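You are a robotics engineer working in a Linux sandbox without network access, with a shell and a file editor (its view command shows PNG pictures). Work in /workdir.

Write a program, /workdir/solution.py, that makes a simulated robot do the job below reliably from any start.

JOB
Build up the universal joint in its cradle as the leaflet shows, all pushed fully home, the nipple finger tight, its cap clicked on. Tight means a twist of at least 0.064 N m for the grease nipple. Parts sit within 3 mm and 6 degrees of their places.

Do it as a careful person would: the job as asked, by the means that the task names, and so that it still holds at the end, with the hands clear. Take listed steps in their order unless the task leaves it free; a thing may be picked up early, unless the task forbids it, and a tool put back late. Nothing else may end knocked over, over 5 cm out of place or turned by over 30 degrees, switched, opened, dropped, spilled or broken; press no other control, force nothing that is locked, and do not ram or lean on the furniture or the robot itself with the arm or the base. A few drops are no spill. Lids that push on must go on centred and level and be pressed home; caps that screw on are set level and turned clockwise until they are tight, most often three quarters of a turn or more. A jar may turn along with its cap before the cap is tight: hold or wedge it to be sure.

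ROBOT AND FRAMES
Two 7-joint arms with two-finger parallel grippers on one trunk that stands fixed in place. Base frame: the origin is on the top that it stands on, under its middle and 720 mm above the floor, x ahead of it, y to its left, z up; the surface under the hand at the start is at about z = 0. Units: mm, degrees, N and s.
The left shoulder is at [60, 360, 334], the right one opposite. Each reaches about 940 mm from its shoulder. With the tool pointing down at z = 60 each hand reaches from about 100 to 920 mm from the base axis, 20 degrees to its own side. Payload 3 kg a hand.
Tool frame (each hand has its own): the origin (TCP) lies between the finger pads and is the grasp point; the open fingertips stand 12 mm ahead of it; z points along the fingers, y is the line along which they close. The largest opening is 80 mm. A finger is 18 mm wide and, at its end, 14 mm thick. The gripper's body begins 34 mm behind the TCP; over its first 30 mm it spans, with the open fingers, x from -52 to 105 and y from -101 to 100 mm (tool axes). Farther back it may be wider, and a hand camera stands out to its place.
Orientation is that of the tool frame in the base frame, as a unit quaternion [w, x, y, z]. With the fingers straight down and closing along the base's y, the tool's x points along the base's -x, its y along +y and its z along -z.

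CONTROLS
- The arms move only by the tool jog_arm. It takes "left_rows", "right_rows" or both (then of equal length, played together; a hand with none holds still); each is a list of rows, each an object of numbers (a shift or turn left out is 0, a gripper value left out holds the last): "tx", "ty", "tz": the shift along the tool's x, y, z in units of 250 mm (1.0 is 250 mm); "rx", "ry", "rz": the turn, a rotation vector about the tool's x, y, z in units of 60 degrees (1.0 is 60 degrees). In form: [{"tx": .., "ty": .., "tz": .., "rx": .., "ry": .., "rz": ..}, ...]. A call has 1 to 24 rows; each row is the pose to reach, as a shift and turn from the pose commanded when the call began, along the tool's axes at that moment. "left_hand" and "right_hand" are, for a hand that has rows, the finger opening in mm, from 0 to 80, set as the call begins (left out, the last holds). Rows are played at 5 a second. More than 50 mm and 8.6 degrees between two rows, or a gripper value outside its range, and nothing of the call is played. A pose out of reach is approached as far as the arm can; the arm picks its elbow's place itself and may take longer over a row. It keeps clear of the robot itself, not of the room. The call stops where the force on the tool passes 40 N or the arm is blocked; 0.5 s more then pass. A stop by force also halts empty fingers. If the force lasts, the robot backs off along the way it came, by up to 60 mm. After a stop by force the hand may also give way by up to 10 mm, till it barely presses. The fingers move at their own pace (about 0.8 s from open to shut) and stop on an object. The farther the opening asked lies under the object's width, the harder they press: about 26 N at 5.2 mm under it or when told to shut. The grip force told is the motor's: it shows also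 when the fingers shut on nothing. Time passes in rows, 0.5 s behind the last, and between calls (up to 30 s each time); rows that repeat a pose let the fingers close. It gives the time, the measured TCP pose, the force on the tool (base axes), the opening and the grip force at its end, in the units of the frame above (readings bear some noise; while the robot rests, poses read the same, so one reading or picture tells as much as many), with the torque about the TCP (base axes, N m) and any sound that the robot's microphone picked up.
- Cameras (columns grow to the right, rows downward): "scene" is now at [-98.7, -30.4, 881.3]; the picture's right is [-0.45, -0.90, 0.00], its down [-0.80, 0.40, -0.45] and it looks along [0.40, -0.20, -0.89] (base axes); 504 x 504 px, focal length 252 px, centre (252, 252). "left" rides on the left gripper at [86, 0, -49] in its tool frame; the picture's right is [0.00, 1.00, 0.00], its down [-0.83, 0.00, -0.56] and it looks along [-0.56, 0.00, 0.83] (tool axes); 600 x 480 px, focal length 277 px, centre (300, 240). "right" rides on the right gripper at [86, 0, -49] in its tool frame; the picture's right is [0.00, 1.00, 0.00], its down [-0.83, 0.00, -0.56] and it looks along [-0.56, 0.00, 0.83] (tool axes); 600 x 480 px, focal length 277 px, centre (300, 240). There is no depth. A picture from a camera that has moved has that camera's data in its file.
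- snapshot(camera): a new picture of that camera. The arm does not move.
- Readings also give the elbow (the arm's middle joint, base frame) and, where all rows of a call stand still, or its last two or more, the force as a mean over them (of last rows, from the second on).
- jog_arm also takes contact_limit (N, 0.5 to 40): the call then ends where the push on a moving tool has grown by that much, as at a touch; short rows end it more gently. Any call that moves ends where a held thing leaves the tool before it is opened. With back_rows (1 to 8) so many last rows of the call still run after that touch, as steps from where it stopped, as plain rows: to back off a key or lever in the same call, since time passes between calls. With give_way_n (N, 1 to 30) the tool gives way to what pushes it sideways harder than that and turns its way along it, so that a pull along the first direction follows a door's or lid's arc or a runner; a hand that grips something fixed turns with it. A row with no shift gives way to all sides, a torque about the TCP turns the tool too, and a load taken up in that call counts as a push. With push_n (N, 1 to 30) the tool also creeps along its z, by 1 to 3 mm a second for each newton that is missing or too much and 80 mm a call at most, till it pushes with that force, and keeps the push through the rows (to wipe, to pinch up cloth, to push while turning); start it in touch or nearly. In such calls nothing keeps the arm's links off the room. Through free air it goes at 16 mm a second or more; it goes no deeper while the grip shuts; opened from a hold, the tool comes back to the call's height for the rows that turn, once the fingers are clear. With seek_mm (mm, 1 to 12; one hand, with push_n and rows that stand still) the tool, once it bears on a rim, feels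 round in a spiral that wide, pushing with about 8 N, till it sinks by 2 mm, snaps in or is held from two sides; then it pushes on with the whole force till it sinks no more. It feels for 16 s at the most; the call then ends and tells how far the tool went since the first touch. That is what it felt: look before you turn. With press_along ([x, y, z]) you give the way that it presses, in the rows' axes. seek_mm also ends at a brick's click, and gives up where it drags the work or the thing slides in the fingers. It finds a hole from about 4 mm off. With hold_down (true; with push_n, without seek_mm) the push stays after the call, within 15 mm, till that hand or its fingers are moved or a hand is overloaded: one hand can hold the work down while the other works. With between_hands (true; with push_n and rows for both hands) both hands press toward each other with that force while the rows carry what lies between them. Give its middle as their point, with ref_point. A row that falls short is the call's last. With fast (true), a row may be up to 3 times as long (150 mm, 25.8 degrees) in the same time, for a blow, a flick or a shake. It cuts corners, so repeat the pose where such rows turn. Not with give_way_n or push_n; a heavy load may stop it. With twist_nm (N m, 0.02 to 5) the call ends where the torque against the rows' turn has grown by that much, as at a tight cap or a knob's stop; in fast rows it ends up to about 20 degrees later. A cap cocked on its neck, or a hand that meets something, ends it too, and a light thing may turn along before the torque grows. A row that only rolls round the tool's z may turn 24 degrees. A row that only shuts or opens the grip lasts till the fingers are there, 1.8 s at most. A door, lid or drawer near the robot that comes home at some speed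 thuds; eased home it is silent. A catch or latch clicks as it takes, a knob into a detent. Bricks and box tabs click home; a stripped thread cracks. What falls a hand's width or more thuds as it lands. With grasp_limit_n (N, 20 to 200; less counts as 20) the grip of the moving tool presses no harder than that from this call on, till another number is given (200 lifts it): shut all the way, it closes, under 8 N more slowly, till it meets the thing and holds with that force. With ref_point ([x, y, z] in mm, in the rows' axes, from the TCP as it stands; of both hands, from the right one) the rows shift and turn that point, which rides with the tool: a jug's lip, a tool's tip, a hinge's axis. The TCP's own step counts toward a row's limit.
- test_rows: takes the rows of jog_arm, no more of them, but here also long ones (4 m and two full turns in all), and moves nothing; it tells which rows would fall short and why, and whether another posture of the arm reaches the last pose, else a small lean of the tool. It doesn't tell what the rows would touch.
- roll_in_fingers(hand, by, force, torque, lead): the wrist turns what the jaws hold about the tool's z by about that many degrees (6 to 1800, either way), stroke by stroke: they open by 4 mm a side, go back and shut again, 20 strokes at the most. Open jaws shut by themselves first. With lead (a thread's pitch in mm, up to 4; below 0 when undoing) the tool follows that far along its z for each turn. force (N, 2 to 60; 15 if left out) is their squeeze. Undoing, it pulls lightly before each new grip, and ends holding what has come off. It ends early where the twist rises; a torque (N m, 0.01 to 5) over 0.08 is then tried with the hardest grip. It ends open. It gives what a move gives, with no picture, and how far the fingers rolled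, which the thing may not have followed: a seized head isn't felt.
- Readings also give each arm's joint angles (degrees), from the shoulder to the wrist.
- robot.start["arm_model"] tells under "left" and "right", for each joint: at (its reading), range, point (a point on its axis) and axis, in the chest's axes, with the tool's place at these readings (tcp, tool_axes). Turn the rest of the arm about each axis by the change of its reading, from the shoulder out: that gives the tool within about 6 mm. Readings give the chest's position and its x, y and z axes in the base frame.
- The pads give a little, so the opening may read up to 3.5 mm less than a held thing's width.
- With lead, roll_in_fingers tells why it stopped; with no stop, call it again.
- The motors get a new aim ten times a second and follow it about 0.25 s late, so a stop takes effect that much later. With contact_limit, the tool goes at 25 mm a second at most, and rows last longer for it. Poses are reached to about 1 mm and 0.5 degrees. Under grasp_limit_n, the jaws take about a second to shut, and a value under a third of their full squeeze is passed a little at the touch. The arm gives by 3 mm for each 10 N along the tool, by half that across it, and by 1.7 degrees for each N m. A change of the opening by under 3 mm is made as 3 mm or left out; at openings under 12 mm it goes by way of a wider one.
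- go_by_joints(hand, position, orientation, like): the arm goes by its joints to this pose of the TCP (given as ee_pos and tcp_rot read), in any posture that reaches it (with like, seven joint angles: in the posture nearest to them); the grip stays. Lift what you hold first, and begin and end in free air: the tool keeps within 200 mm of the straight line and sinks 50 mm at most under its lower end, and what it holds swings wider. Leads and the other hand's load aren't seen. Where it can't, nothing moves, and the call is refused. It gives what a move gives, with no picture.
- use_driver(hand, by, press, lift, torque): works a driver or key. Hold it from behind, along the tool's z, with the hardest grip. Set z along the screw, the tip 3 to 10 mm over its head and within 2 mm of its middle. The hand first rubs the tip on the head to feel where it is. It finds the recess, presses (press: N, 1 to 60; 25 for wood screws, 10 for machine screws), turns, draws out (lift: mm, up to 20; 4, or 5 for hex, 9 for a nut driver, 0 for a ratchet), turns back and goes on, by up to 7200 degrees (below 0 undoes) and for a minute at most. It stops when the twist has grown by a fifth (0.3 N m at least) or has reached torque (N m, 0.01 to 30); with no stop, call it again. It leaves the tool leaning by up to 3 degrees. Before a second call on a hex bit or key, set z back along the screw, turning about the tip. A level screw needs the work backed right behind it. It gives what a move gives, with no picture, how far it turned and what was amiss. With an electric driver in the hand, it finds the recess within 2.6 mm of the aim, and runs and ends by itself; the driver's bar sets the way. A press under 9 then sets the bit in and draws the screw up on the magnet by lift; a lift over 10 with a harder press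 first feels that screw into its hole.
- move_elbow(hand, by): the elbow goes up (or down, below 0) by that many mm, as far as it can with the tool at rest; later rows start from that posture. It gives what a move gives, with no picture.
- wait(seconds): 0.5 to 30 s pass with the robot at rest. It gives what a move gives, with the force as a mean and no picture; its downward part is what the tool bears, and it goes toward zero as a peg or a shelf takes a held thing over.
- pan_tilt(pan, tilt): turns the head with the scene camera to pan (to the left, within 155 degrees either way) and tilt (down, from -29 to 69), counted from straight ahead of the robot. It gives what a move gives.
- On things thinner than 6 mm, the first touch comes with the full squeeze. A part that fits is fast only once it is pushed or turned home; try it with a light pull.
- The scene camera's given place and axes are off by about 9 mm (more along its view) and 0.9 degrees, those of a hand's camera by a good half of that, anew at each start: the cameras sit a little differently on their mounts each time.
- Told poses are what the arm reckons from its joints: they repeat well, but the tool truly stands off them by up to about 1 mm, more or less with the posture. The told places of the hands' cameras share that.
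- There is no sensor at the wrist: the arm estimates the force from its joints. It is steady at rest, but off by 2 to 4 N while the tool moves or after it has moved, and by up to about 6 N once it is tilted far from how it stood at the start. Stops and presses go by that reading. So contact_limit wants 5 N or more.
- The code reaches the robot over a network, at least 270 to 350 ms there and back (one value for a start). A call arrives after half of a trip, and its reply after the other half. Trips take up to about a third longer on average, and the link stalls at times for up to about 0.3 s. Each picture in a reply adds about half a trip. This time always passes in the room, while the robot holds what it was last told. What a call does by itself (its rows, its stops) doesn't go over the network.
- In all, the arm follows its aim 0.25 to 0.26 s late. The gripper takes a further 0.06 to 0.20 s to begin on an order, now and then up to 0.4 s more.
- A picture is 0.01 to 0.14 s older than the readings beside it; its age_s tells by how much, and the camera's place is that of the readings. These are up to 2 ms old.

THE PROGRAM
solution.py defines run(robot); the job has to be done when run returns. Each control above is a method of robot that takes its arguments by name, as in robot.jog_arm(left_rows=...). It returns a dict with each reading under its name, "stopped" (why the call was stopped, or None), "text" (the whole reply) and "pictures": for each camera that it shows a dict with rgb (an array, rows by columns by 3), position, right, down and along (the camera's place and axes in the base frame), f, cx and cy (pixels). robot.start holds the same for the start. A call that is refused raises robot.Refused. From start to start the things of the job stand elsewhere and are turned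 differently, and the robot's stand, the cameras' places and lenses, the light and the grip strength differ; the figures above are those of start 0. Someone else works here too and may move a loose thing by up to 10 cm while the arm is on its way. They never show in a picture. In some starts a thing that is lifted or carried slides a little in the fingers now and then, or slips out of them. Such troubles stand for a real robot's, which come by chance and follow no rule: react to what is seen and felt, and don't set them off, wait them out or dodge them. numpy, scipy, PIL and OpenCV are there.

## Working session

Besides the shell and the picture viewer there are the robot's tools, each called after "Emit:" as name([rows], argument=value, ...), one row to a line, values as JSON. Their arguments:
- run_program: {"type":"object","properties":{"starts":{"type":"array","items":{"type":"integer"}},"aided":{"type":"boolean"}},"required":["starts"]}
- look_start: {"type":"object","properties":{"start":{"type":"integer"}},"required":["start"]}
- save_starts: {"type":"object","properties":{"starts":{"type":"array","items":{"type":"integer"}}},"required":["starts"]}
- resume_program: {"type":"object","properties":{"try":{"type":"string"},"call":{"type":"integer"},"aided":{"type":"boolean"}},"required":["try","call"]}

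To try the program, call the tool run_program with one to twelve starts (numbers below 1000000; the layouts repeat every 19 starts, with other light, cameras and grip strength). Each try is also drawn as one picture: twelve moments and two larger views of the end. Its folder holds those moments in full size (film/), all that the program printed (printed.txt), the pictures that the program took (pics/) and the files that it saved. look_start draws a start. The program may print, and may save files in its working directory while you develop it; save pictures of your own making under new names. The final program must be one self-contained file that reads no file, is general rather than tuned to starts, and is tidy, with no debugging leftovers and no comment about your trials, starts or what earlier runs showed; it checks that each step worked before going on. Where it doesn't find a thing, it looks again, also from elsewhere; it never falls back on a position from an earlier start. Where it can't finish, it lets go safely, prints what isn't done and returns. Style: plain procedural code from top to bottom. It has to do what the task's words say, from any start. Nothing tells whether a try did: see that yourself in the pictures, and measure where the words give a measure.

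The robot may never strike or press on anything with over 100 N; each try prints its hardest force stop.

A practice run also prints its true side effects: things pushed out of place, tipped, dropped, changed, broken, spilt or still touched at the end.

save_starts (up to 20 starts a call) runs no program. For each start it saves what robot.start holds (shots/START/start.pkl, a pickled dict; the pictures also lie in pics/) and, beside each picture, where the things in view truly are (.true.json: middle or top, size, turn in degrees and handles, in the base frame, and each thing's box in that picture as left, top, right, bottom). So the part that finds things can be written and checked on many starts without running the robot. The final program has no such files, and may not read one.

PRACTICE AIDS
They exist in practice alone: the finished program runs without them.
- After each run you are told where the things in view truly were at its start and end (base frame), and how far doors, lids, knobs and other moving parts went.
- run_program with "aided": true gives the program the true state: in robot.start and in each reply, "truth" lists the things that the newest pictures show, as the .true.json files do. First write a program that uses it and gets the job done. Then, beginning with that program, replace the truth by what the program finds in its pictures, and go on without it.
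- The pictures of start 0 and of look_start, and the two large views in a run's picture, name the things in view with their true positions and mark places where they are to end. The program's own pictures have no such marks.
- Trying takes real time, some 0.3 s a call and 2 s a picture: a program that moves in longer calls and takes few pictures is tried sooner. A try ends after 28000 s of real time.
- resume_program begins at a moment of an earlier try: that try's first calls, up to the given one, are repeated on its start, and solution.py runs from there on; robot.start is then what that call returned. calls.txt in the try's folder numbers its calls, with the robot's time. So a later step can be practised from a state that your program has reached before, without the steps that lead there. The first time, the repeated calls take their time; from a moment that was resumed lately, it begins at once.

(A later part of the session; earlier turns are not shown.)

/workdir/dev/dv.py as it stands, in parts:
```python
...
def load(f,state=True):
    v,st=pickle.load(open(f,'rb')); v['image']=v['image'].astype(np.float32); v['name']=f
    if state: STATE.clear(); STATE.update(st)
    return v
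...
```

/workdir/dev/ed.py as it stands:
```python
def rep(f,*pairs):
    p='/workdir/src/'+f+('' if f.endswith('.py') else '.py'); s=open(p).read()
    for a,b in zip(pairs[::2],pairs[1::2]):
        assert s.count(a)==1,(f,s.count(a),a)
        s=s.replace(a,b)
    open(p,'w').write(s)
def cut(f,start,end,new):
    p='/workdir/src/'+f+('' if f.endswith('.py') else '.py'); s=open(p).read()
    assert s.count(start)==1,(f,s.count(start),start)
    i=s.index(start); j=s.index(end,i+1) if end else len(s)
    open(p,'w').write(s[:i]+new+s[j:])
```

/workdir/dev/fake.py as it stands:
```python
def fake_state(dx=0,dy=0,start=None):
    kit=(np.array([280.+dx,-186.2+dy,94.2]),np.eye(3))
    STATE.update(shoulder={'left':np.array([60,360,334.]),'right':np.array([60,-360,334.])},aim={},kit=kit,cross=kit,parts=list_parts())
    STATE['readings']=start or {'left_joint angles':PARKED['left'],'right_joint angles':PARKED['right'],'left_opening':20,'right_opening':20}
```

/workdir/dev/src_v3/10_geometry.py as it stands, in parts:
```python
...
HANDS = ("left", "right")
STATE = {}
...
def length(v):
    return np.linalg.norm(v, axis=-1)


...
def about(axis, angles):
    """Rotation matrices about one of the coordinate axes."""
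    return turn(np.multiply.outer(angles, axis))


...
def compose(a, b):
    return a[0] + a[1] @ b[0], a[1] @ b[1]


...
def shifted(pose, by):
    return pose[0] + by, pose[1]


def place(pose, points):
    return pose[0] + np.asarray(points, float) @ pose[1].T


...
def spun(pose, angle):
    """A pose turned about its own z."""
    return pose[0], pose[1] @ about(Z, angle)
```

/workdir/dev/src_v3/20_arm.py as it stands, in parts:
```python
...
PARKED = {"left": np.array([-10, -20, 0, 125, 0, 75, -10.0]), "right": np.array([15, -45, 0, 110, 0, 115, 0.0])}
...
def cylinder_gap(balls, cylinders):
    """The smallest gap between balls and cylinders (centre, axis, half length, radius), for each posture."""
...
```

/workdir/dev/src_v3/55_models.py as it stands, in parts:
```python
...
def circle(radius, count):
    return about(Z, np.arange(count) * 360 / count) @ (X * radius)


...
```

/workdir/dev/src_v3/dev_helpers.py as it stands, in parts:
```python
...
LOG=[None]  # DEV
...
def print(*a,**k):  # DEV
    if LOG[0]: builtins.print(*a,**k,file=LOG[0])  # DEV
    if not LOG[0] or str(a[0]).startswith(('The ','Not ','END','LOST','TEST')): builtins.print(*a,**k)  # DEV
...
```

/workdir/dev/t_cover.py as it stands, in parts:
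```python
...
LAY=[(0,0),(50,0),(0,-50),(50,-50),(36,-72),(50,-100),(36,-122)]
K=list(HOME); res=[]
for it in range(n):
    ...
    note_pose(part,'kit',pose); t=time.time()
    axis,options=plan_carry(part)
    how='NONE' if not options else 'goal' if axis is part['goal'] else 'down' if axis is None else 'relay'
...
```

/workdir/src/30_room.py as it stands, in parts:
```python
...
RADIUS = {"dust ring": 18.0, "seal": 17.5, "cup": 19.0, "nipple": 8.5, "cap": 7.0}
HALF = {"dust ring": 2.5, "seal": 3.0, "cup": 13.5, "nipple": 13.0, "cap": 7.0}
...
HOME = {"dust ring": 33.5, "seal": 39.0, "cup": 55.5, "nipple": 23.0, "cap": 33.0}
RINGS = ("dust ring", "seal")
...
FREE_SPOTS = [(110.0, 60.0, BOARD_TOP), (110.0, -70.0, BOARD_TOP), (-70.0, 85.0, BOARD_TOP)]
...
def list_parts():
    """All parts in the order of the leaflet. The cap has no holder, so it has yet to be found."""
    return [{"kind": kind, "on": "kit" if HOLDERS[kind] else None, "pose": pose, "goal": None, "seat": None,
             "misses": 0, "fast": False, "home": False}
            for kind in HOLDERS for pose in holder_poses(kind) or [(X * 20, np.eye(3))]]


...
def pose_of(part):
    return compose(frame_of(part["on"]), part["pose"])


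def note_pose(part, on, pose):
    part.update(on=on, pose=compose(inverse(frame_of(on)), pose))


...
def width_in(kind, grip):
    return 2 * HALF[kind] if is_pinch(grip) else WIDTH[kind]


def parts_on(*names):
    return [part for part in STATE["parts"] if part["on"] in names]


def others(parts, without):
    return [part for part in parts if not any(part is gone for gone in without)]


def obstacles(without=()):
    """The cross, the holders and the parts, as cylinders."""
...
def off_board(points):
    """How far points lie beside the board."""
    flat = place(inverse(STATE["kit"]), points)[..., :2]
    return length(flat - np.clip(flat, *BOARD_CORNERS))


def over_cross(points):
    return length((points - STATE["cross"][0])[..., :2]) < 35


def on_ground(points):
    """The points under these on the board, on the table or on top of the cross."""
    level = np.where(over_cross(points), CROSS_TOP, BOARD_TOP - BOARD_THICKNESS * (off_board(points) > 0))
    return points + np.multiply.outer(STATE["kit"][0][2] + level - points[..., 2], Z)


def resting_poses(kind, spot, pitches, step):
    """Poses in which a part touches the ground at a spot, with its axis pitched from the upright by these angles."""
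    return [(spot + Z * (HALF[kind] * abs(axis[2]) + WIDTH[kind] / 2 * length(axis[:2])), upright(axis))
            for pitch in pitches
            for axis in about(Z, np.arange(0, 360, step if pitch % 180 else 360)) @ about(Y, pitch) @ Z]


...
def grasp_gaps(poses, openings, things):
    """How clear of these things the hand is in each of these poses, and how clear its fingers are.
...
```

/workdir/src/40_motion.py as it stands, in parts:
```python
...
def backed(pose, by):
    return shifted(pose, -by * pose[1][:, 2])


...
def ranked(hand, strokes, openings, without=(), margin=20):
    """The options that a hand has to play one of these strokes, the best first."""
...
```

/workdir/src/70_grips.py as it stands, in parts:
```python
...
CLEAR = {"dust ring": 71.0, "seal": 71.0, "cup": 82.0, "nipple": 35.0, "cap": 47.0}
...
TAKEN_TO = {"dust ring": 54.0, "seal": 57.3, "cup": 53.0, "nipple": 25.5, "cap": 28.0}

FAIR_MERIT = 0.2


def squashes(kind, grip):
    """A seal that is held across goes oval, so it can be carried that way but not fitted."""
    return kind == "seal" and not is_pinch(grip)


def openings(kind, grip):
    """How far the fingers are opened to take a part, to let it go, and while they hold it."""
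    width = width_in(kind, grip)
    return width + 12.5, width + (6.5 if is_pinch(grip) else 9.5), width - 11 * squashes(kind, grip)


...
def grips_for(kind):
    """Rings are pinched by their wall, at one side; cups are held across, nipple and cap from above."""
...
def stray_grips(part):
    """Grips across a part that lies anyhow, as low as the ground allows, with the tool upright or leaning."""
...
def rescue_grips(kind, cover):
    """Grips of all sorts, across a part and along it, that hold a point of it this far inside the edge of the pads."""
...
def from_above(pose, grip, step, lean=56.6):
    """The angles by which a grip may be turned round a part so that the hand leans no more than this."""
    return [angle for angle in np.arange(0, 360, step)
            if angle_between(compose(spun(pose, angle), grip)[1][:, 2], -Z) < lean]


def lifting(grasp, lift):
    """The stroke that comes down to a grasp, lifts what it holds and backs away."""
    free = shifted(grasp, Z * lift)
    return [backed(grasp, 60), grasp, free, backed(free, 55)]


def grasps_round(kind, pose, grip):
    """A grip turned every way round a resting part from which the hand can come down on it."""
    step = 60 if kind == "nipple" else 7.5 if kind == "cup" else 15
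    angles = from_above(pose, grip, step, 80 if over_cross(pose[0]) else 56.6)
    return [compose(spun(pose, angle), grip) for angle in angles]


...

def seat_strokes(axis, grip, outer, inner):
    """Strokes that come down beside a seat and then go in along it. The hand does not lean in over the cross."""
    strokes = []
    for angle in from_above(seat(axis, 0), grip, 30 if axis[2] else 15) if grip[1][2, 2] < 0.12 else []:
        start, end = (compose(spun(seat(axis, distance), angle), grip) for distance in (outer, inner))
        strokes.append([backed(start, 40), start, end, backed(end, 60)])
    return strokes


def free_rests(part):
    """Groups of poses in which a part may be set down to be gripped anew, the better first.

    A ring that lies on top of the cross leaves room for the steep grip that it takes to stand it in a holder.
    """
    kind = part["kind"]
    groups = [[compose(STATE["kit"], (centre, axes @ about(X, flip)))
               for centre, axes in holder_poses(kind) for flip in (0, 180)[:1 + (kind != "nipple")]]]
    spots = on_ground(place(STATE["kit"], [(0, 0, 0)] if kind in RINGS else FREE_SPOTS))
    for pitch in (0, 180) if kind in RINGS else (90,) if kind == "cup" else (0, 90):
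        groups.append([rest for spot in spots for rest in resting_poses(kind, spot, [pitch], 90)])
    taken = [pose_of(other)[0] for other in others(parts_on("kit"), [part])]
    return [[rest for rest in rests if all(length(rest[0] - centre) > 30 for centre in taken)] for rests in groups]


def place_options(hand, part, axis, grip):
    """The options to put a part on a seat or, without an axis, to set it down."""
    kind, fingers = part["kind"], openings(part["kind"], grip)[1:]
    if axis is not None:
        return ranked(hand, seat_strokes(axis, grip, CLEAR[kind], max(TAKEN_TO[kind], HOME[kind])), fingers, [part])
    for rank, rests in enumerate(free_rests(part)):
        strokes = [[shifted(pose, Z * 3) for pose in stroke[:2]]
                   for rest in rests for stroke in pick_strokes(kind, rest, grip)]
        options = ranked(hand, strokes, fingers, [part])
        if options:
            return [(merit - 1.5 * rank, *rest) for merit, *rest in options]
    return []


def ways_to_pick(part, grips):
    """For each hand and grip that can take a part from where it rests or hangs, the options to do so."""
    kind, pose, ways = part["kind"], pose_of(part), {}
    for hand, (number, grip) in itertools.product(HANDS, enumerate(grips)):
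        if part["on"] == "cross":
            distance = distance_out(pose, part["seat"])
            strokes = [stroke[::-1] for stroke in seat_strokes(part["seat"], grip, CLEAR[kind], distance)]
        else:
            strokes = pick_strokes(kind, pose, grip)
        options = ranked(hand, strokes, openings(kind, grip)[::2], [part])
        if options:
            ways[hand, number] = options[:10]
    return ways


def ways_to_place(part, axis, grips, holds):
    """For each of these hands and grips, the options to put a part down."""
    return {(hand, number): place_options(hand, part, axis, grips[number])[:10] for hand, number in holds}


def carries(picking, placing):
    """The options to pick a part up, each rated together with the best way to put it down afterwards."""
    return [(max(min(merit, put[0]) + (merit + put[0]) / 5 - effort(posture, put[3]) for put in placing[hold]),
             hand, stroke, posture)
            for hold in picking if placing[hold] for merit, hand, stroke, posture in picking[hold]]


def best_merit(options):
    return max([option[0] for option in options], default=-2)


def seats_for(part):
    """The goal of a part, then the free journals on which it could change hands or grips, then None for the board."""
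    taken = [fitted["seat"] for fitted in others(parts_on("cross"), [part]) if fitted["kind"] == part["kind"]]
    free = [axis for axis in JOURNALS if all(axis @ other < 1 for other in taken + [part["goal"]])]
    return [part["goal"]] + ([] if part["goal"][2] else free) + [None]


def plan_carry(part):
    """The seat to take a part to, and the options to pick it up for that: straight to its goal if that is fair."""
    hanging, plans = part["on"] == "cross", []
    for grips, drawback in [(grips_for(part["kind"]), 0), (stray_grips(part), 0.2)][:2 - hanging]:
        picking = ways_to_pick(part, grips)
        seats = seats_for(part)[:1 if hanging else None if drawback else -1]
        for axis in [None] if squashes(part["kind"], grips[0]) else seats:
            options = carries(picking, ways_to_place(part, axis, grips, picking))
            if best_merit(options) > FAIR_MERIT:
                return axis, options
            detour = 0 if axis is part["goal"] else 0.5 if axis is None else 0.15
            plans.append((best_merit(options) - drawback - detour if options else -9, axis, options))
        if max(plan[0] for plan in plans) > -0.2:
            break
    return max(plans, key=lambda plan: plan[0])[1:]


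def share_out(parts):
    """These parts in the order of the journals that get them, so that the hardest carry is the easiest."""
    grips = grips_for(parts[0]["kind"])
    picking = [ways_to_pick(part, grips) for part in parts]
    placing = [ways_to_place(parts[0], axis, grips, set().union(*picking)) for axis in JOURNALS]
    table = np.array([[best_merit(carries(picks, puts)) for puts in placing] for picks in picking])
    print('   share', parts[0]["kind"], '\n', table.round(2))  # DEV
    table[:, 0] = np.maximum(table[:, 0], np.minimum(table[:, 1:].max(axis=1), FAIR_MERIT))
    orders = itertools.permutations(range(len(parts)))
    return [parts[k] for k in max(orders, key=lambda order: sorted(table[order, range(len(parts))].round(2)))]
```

```bash
cd /workdir; python3 - <<'EOF'
exec(open('/workdir/dev/ed.py').read())
cut('70_grips','def grasps_round','def seat_strokes','''def spins_round(kind, pose, grip):
    """The angles from which a grip can come down on a resting part."""
    step = 60 if kind == "nipple" else 7.5 if kind == "cup" else 15
    return from_above(pose, grip, step, 80 if over_cross(pose[0]) else 56.6)


def pick_strokes(kind, pose, grip):
    """Strokes that come down on a resting part and take it up."""
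    strokes = []
    for angle in spins_round(kind, pose, grip):
        # A hand that leans sideways takes a cup higher up, to keep its lower finger off the frame.
        rise = min(13.5 * abs(np.sin(np.radians(angle))), 3.5) if kind == "cup" and abs(pose[1][2, 2]) < 0.5 else 0
        strokes.append(lifting(compose(spun(pose, angle), shifted(grip, X * rise)), 20))
    return strokes


''')
cut('70_grips','def free_rests','def ways_to_pick','''def free_rests(part):
    """Groups of poses in which a part may be set down to be gripped anew, the better first.

    A ring that lies on top of the cross leaves room for the steep grip that it takes to stand it in a holder.
    The last groups lie a little over the ground, for grips in which the fingertips stand out beyond the part.
    """
    kind = part["kind"]
    holders = [compose(STATE["kit"], (centre, axes @ about(X, flip)))
               for centre, axes in holder_poses(kind) for flip in (0, 180)[:1 + (kind != "nipple")]]
    spots = on_ground(place(STATE["kit"], [(0, 0, 0)] if kind in RINGS else FREE_SPOTS))
    groups = [[rest for spot in spots for rest in resting_poses(kind, spot + Z * height, pitches, 90)]
              for height in (0, 7) for pitches in REST_PITCHES[kind]]
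    taken = [pose_of(other)[0] for other in others(parts_on("kit"), [part])]
    return [[rest for rest in rests if all(length(rest[0] - centre) > 30 for centre in taken)]
            for rests in [holders] + groups]


def place_options(hand, part, axis, grip):
    """The options to put a part on a seat or, without an axis, to set it down."""
    kind, fingers = part["kind"], openings(part["kind"], grip)[1:]
    if axis is not None:
        return ranked(hand, seat_strokes(axis, grip, CLEAR[kind], max(TAKEN_TO[kind], HOME[kind])), fingers, [part])
    for rank, rests in enumerate(free_rests(part)):
        ends = [shifted(compose(spun(rest, angle), grip), Z * 3) for rest in rests for angle in spins_round(kind, rest, grip)]
        options = ranked(hand, [[backed(end, 60), end] for end in ends], fingers, [part])
        if options:
            return [(merit - 0.7 * rank, *rest) for merit, *rest in options]
    return []


''')
rep('70_grips','FAIR_MERIT = 0.2\n','''# The angles from the upright at which a part may be set down outside a holder, the better first.
REST_PITCHES = {"dust ring": [(0, 180)], "seal": [(0, 180)], "cup": [(0,), (90,), (180,)],
                "nipple": [(0,), (90,)], "cap": [(0,), (90,), (180,)]}

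FAIR_MERIT = 0.2
''')
cut('70_grips','def plan_carry','def share_out','''def rescue_options(part):
    """The options to get a part out of a tight spot in any grip that will hold it, the firmer the better."""
    kind, pose, options = part["kind"], pose_of(part), []
    things = [thing for thing in obstacles([part]) if length(thing[0] - pose[0]) < 190]
    for cover in (6, 3.5, 2.5):
        for grips in rescue_grips(kind, cover):
            grasps = [compose(spun(pose, angle), grip) for grip in grips for angle in from_above(pose, grip, 15, 76)]
            fingers = np.add(width_in(kind, grips[0]), (0, 6))
            gaps = grasp_gaps(grasps + [shifted(grasp, Z * 12) for grasp in grasps], fingers, things) if grasps else [[]]
            strokes = [lifting(grasp, 12 if lifted > 0 else 4)
                       for grasp, gap, lifted in zip(grasps, gaps[0], gaps[0][len(grasps):]) if gap > 0]
            options += [(merit - (6 - cover) / 8, *rest) for hand in HANDS
                        for merit, *rest in ranked(hand, strokes[::len(strokes) // 100 + 1], fingers, [part], 8)]
        if best_merit(options) > FAIR_MERIT:
            break
    return options


def plan_carry(part):
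    """The seat to take a part to, and the options to pick it up for that: straight to its goal if that is fair."""
    hanging, plans = part["on"] == "cross", []
    for grips, drawback in [(grips_for(part["kind"]), 0), (stray_grips(part), 0.2)][:2 - hanging]:
        picking = ways_to_pick(part, grips)
        seats = seats_for(part)[:1 if hanging else None if drawback else -1]
        for axis in [None] if squashes(part["kind"], grips[0]) else seats:
            options = carries(picking, ways_to_place(part, axis, grips, picking))
            if best_merit(options) > FAIR_MERIT:
                return axis, options
            detour = 0 if axis is part["goal"] else 0.5 if axis is None else 0.15
            plans.append((best_merit(options) - drawback - detour if options else -9, axis, options))
        if max(plan[0] for plan in plans) > -0.2:
            break
    if not hanging and max(plan[0] for plan in plans) < -0.6:
        options = rescue_options(part)
        plans.append((best_merit(options) - 1.5 if options else -9, None, options))
    return max(plans, key=lambda plan: plan[0])[1:]


''')
EOF
sed -i 's/^    axis,options=plan_carry(part)/    STATE["tried"]=[]; RES[0]=None; axis,options=plan_carry(part)/; s/^K=list(HOME); res=\[\]/K=list(HOME); res=[]; RES=[None]; ro=rescue_options\ndef rescue_options(p): RES[0]=ro(p); return RES[0]/; s/how=.NONE. if not options else /how="NONE" if not options else "rescue" if options is RES[0] else /' dev/t_cover.py
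(python3 dev/t_cover.py "dust ring" 40 1 0 > /tmp/a.txt &  python3 dev/t_cover.py "seal" 40 2 90 > /tmp/b.txt; wait); grep -v " goal \[.*\] goal\|relay" /tmp/a.txt /tmp/b.txt | cut -c1-150
```

```text
/tmp/a.txt:dust ring (50, -100) [   9. -190.] pitch 0.0 ax [0. 0. 1.] goal [0. 1. 0.] down 8 -0.11 t 2.5
/tmp/a.txt:dust ring (0, 0) [149. 188.] pitch 0.0 ax [0. 0. 1.] goal [-0. -1. -0.] down 120 0.51 t 3.7
/tmp/a.txt:dust ring (50, -50) [-148.   76.] pitch 0.0 ax [0. 0. 1.] goal [-0. -1. -0.] down 52 0.48 t 1.3
/tmp/a.txt:dust ring (50, 0) [-141.   90.] pitch 0.0 ax [0. 0. 1.] goal [-0. -1. -0.] down 61 0.5 t 1.3
/tmp/a.txt:dust ring (50, 0) [-19. -95.] pitch 0.0 ax [0. 0. 1.] goal [-0. -1. -0.] down 19 0.1 t 1.9
/tmp/a.txt:dust ring (0, 0) [-148. -124.] pitch 0.0 ax [0. 0. 1.] goal [1. 0. 0.] NONE 0 -2 t 2.1
/tmp/a.txt:dust ring (36, -72) [ -21. -203.] pitch 0.0 ax [0. 0. 1.] goal [1. 0. 0.] rescue 206 -0.07 t 2.2
/tmp/a.txt:dust ring (36, -122) [-47. 180.] pitch 0.0 ax [0. 0. 1.] goal [-1. -0. -0.] down 55 0.46 t 1.3
/tmp/a.txt:dust ring (0, -50) [-84. -56.] pitch 0.0 ax [0. 0. 1.] goal [-0. -1. -0.] NONE 0 -2 t 1.7
/tmp/a.txt:dust ring (0, -50) [-42. -54.] pitch 0.0 ax [0. 0. 1.] goal [-0. -1. -0.] NONE 0 -2 t 1.5
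/tmp/a.txt:dust ring (36, -122) [-144.   -3.] pitch 0.0 ax [0. 0. 1.] goal [-0. -1. -0.] NONE 0 -2 t 1.5
/tmp/a.txt:dust ring (36, -122) [-96.   5.] pitch 0.0 ax [0. 0. 1.] goal [-1. -0. -0.] NONE 0 -2 t 1.6
/tmp/a.txt:dust ring (50, -50) [ -53. -190.] pitch 0.0 ax [0. 0. 1.] goal [1. 0. 0.] down 22 -0.02 t 1.9
/tmp/a.txt:dust ring (0, 0) [185. 236.] pitch 0.0 ax [0. 0. 1.] goal [-1. -0. -0.] NONE 0 -2 t 0.6
/tmp/a.txt:dust ring (50, 0) [146. 228.] pitch 0.0 ax [0. 0. 1.] goal [-1. -0. -0.] down 36 0.5 t 0.9
/tmp/b.txt:seal (36, -72) [ 96. -23.] pitch 90.0 ax [1.  0.2 0. ] goal [1. 0. 0.] down 62 1.03 t 0.7
/tmp/b.txt:seal (0, 0) [21. 63.] pitch 90.0 ax [-0.9  0.3  0. ] goal [-1. -0. -0.] rescue 54 0.77 t 0.6
/tmp/b.txt:seal (50, -50) [-146. -106.] pitch 90.0 ax [ 0.2 -1.   0. ] goal [-1. -0. -0.] rescue 18 -0.24 t 1.8
/tmp/b.txt:seal (0, -50) [-148. -183.] pitch 90.0 ax [ 1.  -0.3  0. ] goal [-1. -0. -0.] NONE 0 -2 t 2.9
/tmp/b.txt:seal (0, 0) [-113. -258.] pitch 90.0 ax [1.  0.1 0. ] goal [1. 0. 0.] rescue 79 -0.15 t 4.4
/tmp/b.txt:seal (0, 0) [-96. -57.] pitch 90.0 ax [-0.6  0.8  0. ] goal [1. 0. 0.] rescue 12 -0.94 t 1.4
/tmp/b.txt:seal (50, 0) [-83. -14.] pitch 90.0 ax [-1.   0.2  0. ] goal [0. 1. 0.] down 23 0.68 t 0.7
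/tmp/b.txt:seal (50, -100) [ 1. 51.] pitch 90.0 ax [ 0.3 -0.9  0. ] goal [-0. -1. -0.] down 12 0.15 t 0.3
/tmp/b.txt:seal (36, -122) [-91. -74.] pitch 90.0 ax [-0.2 -1.   0. ] goal [-0. -1. -0.] rescue 4 -0.76 t 2.6
/tmp/b.txt:seal (0, 0) [-65.  14.] pitch 90.0 ax [-1.   0.1  0. ] goal [-1. -0. -0.] down 8 -0.17 t 0.9
/tmp/b.txt:seal (36, -122) [ -87. -100.] pitch 90.0 ax [-0.4 -0.9  0. ] goal [1. 0. 0.] rescue 34 -0.2 t 2.1
/tmp/b.txt:seal (36, -122) [114. -71.] pitch 90.0 ax [-0.9  0.4  0. ] goal [0. 1. 0.] down 33 1.03 t 0.6
/tmp/b.txt:seal (0, 0) [81. 23.] pitch 90.0 ax [-1.   0.2  0. ] goal [0. 1. 0.] down 81 0.94 t 0.6
/tmp/b.txt:{'rescue': 6, 'down': 6, 'NONE': 1, 'goal': 27}
```

```bash
cd /workdir; cat > dev/t_map.py <<'EOF'
# t_map.py dx dy : where can a flat ring be picked at all
exec(open('/workdir/dev/dv.py').read())
dx,dy=map(float,sys.argv[1:3]); kind=sys.argv[3] if len(sys.argv)>3 else 'dust ring'; pitch=float(sys.argv[4]) if len(sys.argv)>4 else 0
load('/workdir/runs/026_start19/v025.pkl'); LOG[0]=open('/dev/null','w'); STATE['tried']=[]
for h in HANDS: STATE['readings'][h+'_joint angles']=PARKED[h].tolist()
STATE['kit']=STATE['cross']=(np.array([280.+dx,-186.2+dy,94.2]),np.eye(3)); STATE['parts']=list_parts()
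part=[p for p in STATE['parts'] if p['kind']==kind][0]
builtins.print('layout',dx,dy,' y from 100 to -260')
for x in range(80,-170,-20):
    row=''
    for y in range(100,-261,-20):
        pose=resting_poses(kind,on_ground(place(STATE['kit'],[x,y,0])),[pitch],90)[0]
        balls=(place(pose,circle(max(RADIUS[kind]-HALF[kind],0),8))[None],np.full(8,min(HALF[kind],RADIUS[kind]))); ob=off_board(pose[0])
        if over_cross(pose[0]) or not(cylinder_gap(balls,obstacles([part]))[0]>0 and (ob==0 or ob>RADIUS[kind])): row+='# '; continue
        note_pose(part,'kit',pose); things=obstacles([part]); c='G'
        if x>=0 and y>=60 or x>=60 and abs(y)>80: row+='  '; continue
        for cover in (3.5,2.5):
            grips=rescue_grips(kind,cover)[0]
            grasps=[compose(spun(pose,a),g) for g in grips for a in from_above(pose,g,15,76)]
            fingers=np.add(width_in(kind,grips[0]),(0,6)); gaps=grasp_gaps(grasps,fingers,things)[0]
            for g in [g for g,gap in zip(grasps,gaps) if gap>0]:
                if c=='G': c='R'
                if any(ranked(h,[lifting(g,4)],fingers,[part],8) for h in HANDS): c='.'; break
            if c=='.': break
        row+=c+' '
    builtins.print(f'{x:5d}',row,flush=True)
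EOF
(python3 dev/t_map.py 0 -50 > /tmp/a.txt; python3 dev/t_map.py 50 -50 > /tmp/c.txt) & (python3 dev/t_map.py 0 0 > /tmp/b.txt;  python3 dev/t_map.py 86 -10 > /tmp/d.txt); wait; paste /tmp/a.txt /tmp/b.txt; paste /tmp/c.txt /tmp/d.txt
```

```text
layout 0.0 -50.0  y from 100 to -260	layout 0.0 0.0  y from 100 to -260
   80       . . . . . . .     # #           	   80       . . . . . . .     # #           
   60       . . # . . . .                   	   60       . . . . . . .                   
   40       # # # # # . . . # # # # # # # # 	   40       # # # # # . . . # # # # # # # # 
   20       # # # # # . . . # # # # # # # # 	   20       # # # # # . . . # # # # # # # # 
    0     # # # # # # # . . # # # # # # # # 	    0       # # # # # . . . # # # # # # # # 
  -20 . . . # # # # # . . . . . . . . . . . 	  -20 . . . # # # # # . . . . . . . . . . . 
  -40 . . . # # # # # R . . # # # # # # # # 	  -40 . . . # # # # # . . . # # # # # # # # 
  -60 . . . . . # R R . . . # # # # # # # # 	  -60 . . . . . # . R R . . # # # # # # # # 
  -80 . . . . . . R R R R R # # # # # # # # 	  -80 . . . . . . . R R . . # # # # # # # # 
 -100 . . . . . . R R R R R . # # . . # # . 	 -100 . . . . . . . . . R . . # # R . # # . 
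 -120 . . . . . . . . R R R R R R R . . . . 	 -120 . . . . . . . . . . . R R R R R R . . 
 -140 . . . . . R R R R R R R R R R R R . . 	 -140 . . . . . . . . R R R R R R R R R R R 
 -160 . . . . . . R R R R R R R R R R R . . 	 -160 . . . . . . . . . R R R R R R R R R R 
layout 50.0 -50.0  y from 100 to -260	layout 86.0 -10.0  y from 100 to -260
   80       . . . . . . .     # #           	   80       . . . . . . .     # #           
   60       . . # . . . .                   	   60       . . # . . . .                   
   40       # # # # # . . . # # # # # # # # 	   40       # # # # # . . . # # # # # # # # 
   20       # # # # # . . . # # # # # # # # 	   20       # # # # # . . . # # # # # # # # 
    0     # # # # # # # . . # # # # # # # # 	    0     # # # # # # # . . # # # # # # # # 
  -20 . . . # # # # # . . . . . . . . . . . 	  -20 . . . # # # # # . . . . . . . . . . . 
  -40 . . . # # # # # . . . # # # # # # # # 	  -40 . . . # # # # # . . . # # # # # # # # 
  -60 . . . . . # R . . . . # # # # # # # # 	  -60 . . . . . # . . . . . # # # # # # # # 
  -80 . . . . . . . R . . . # # # # # # # # 	  -80 . . . . . . . . . . . # # # # # # # # 
 -100 . . . . . . . . . . . . # # . . # # . 	 -100 . . . . . . . . . . . . # # . . # # . 
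 -120 . . . . . . . . . . . . . . . . . . . 	 -120 . . . . . . . . . . . . . . . . . . . 
 -140 . . . . . . . . . . . . . . . . . . . 	 -140 . . . . . . . . . . . . . . . . . . . 
 -160 . . . . . . . . . R R R R R R . . . . 	 -160 . . . . . . . . . . . . . . . . . . . 
```

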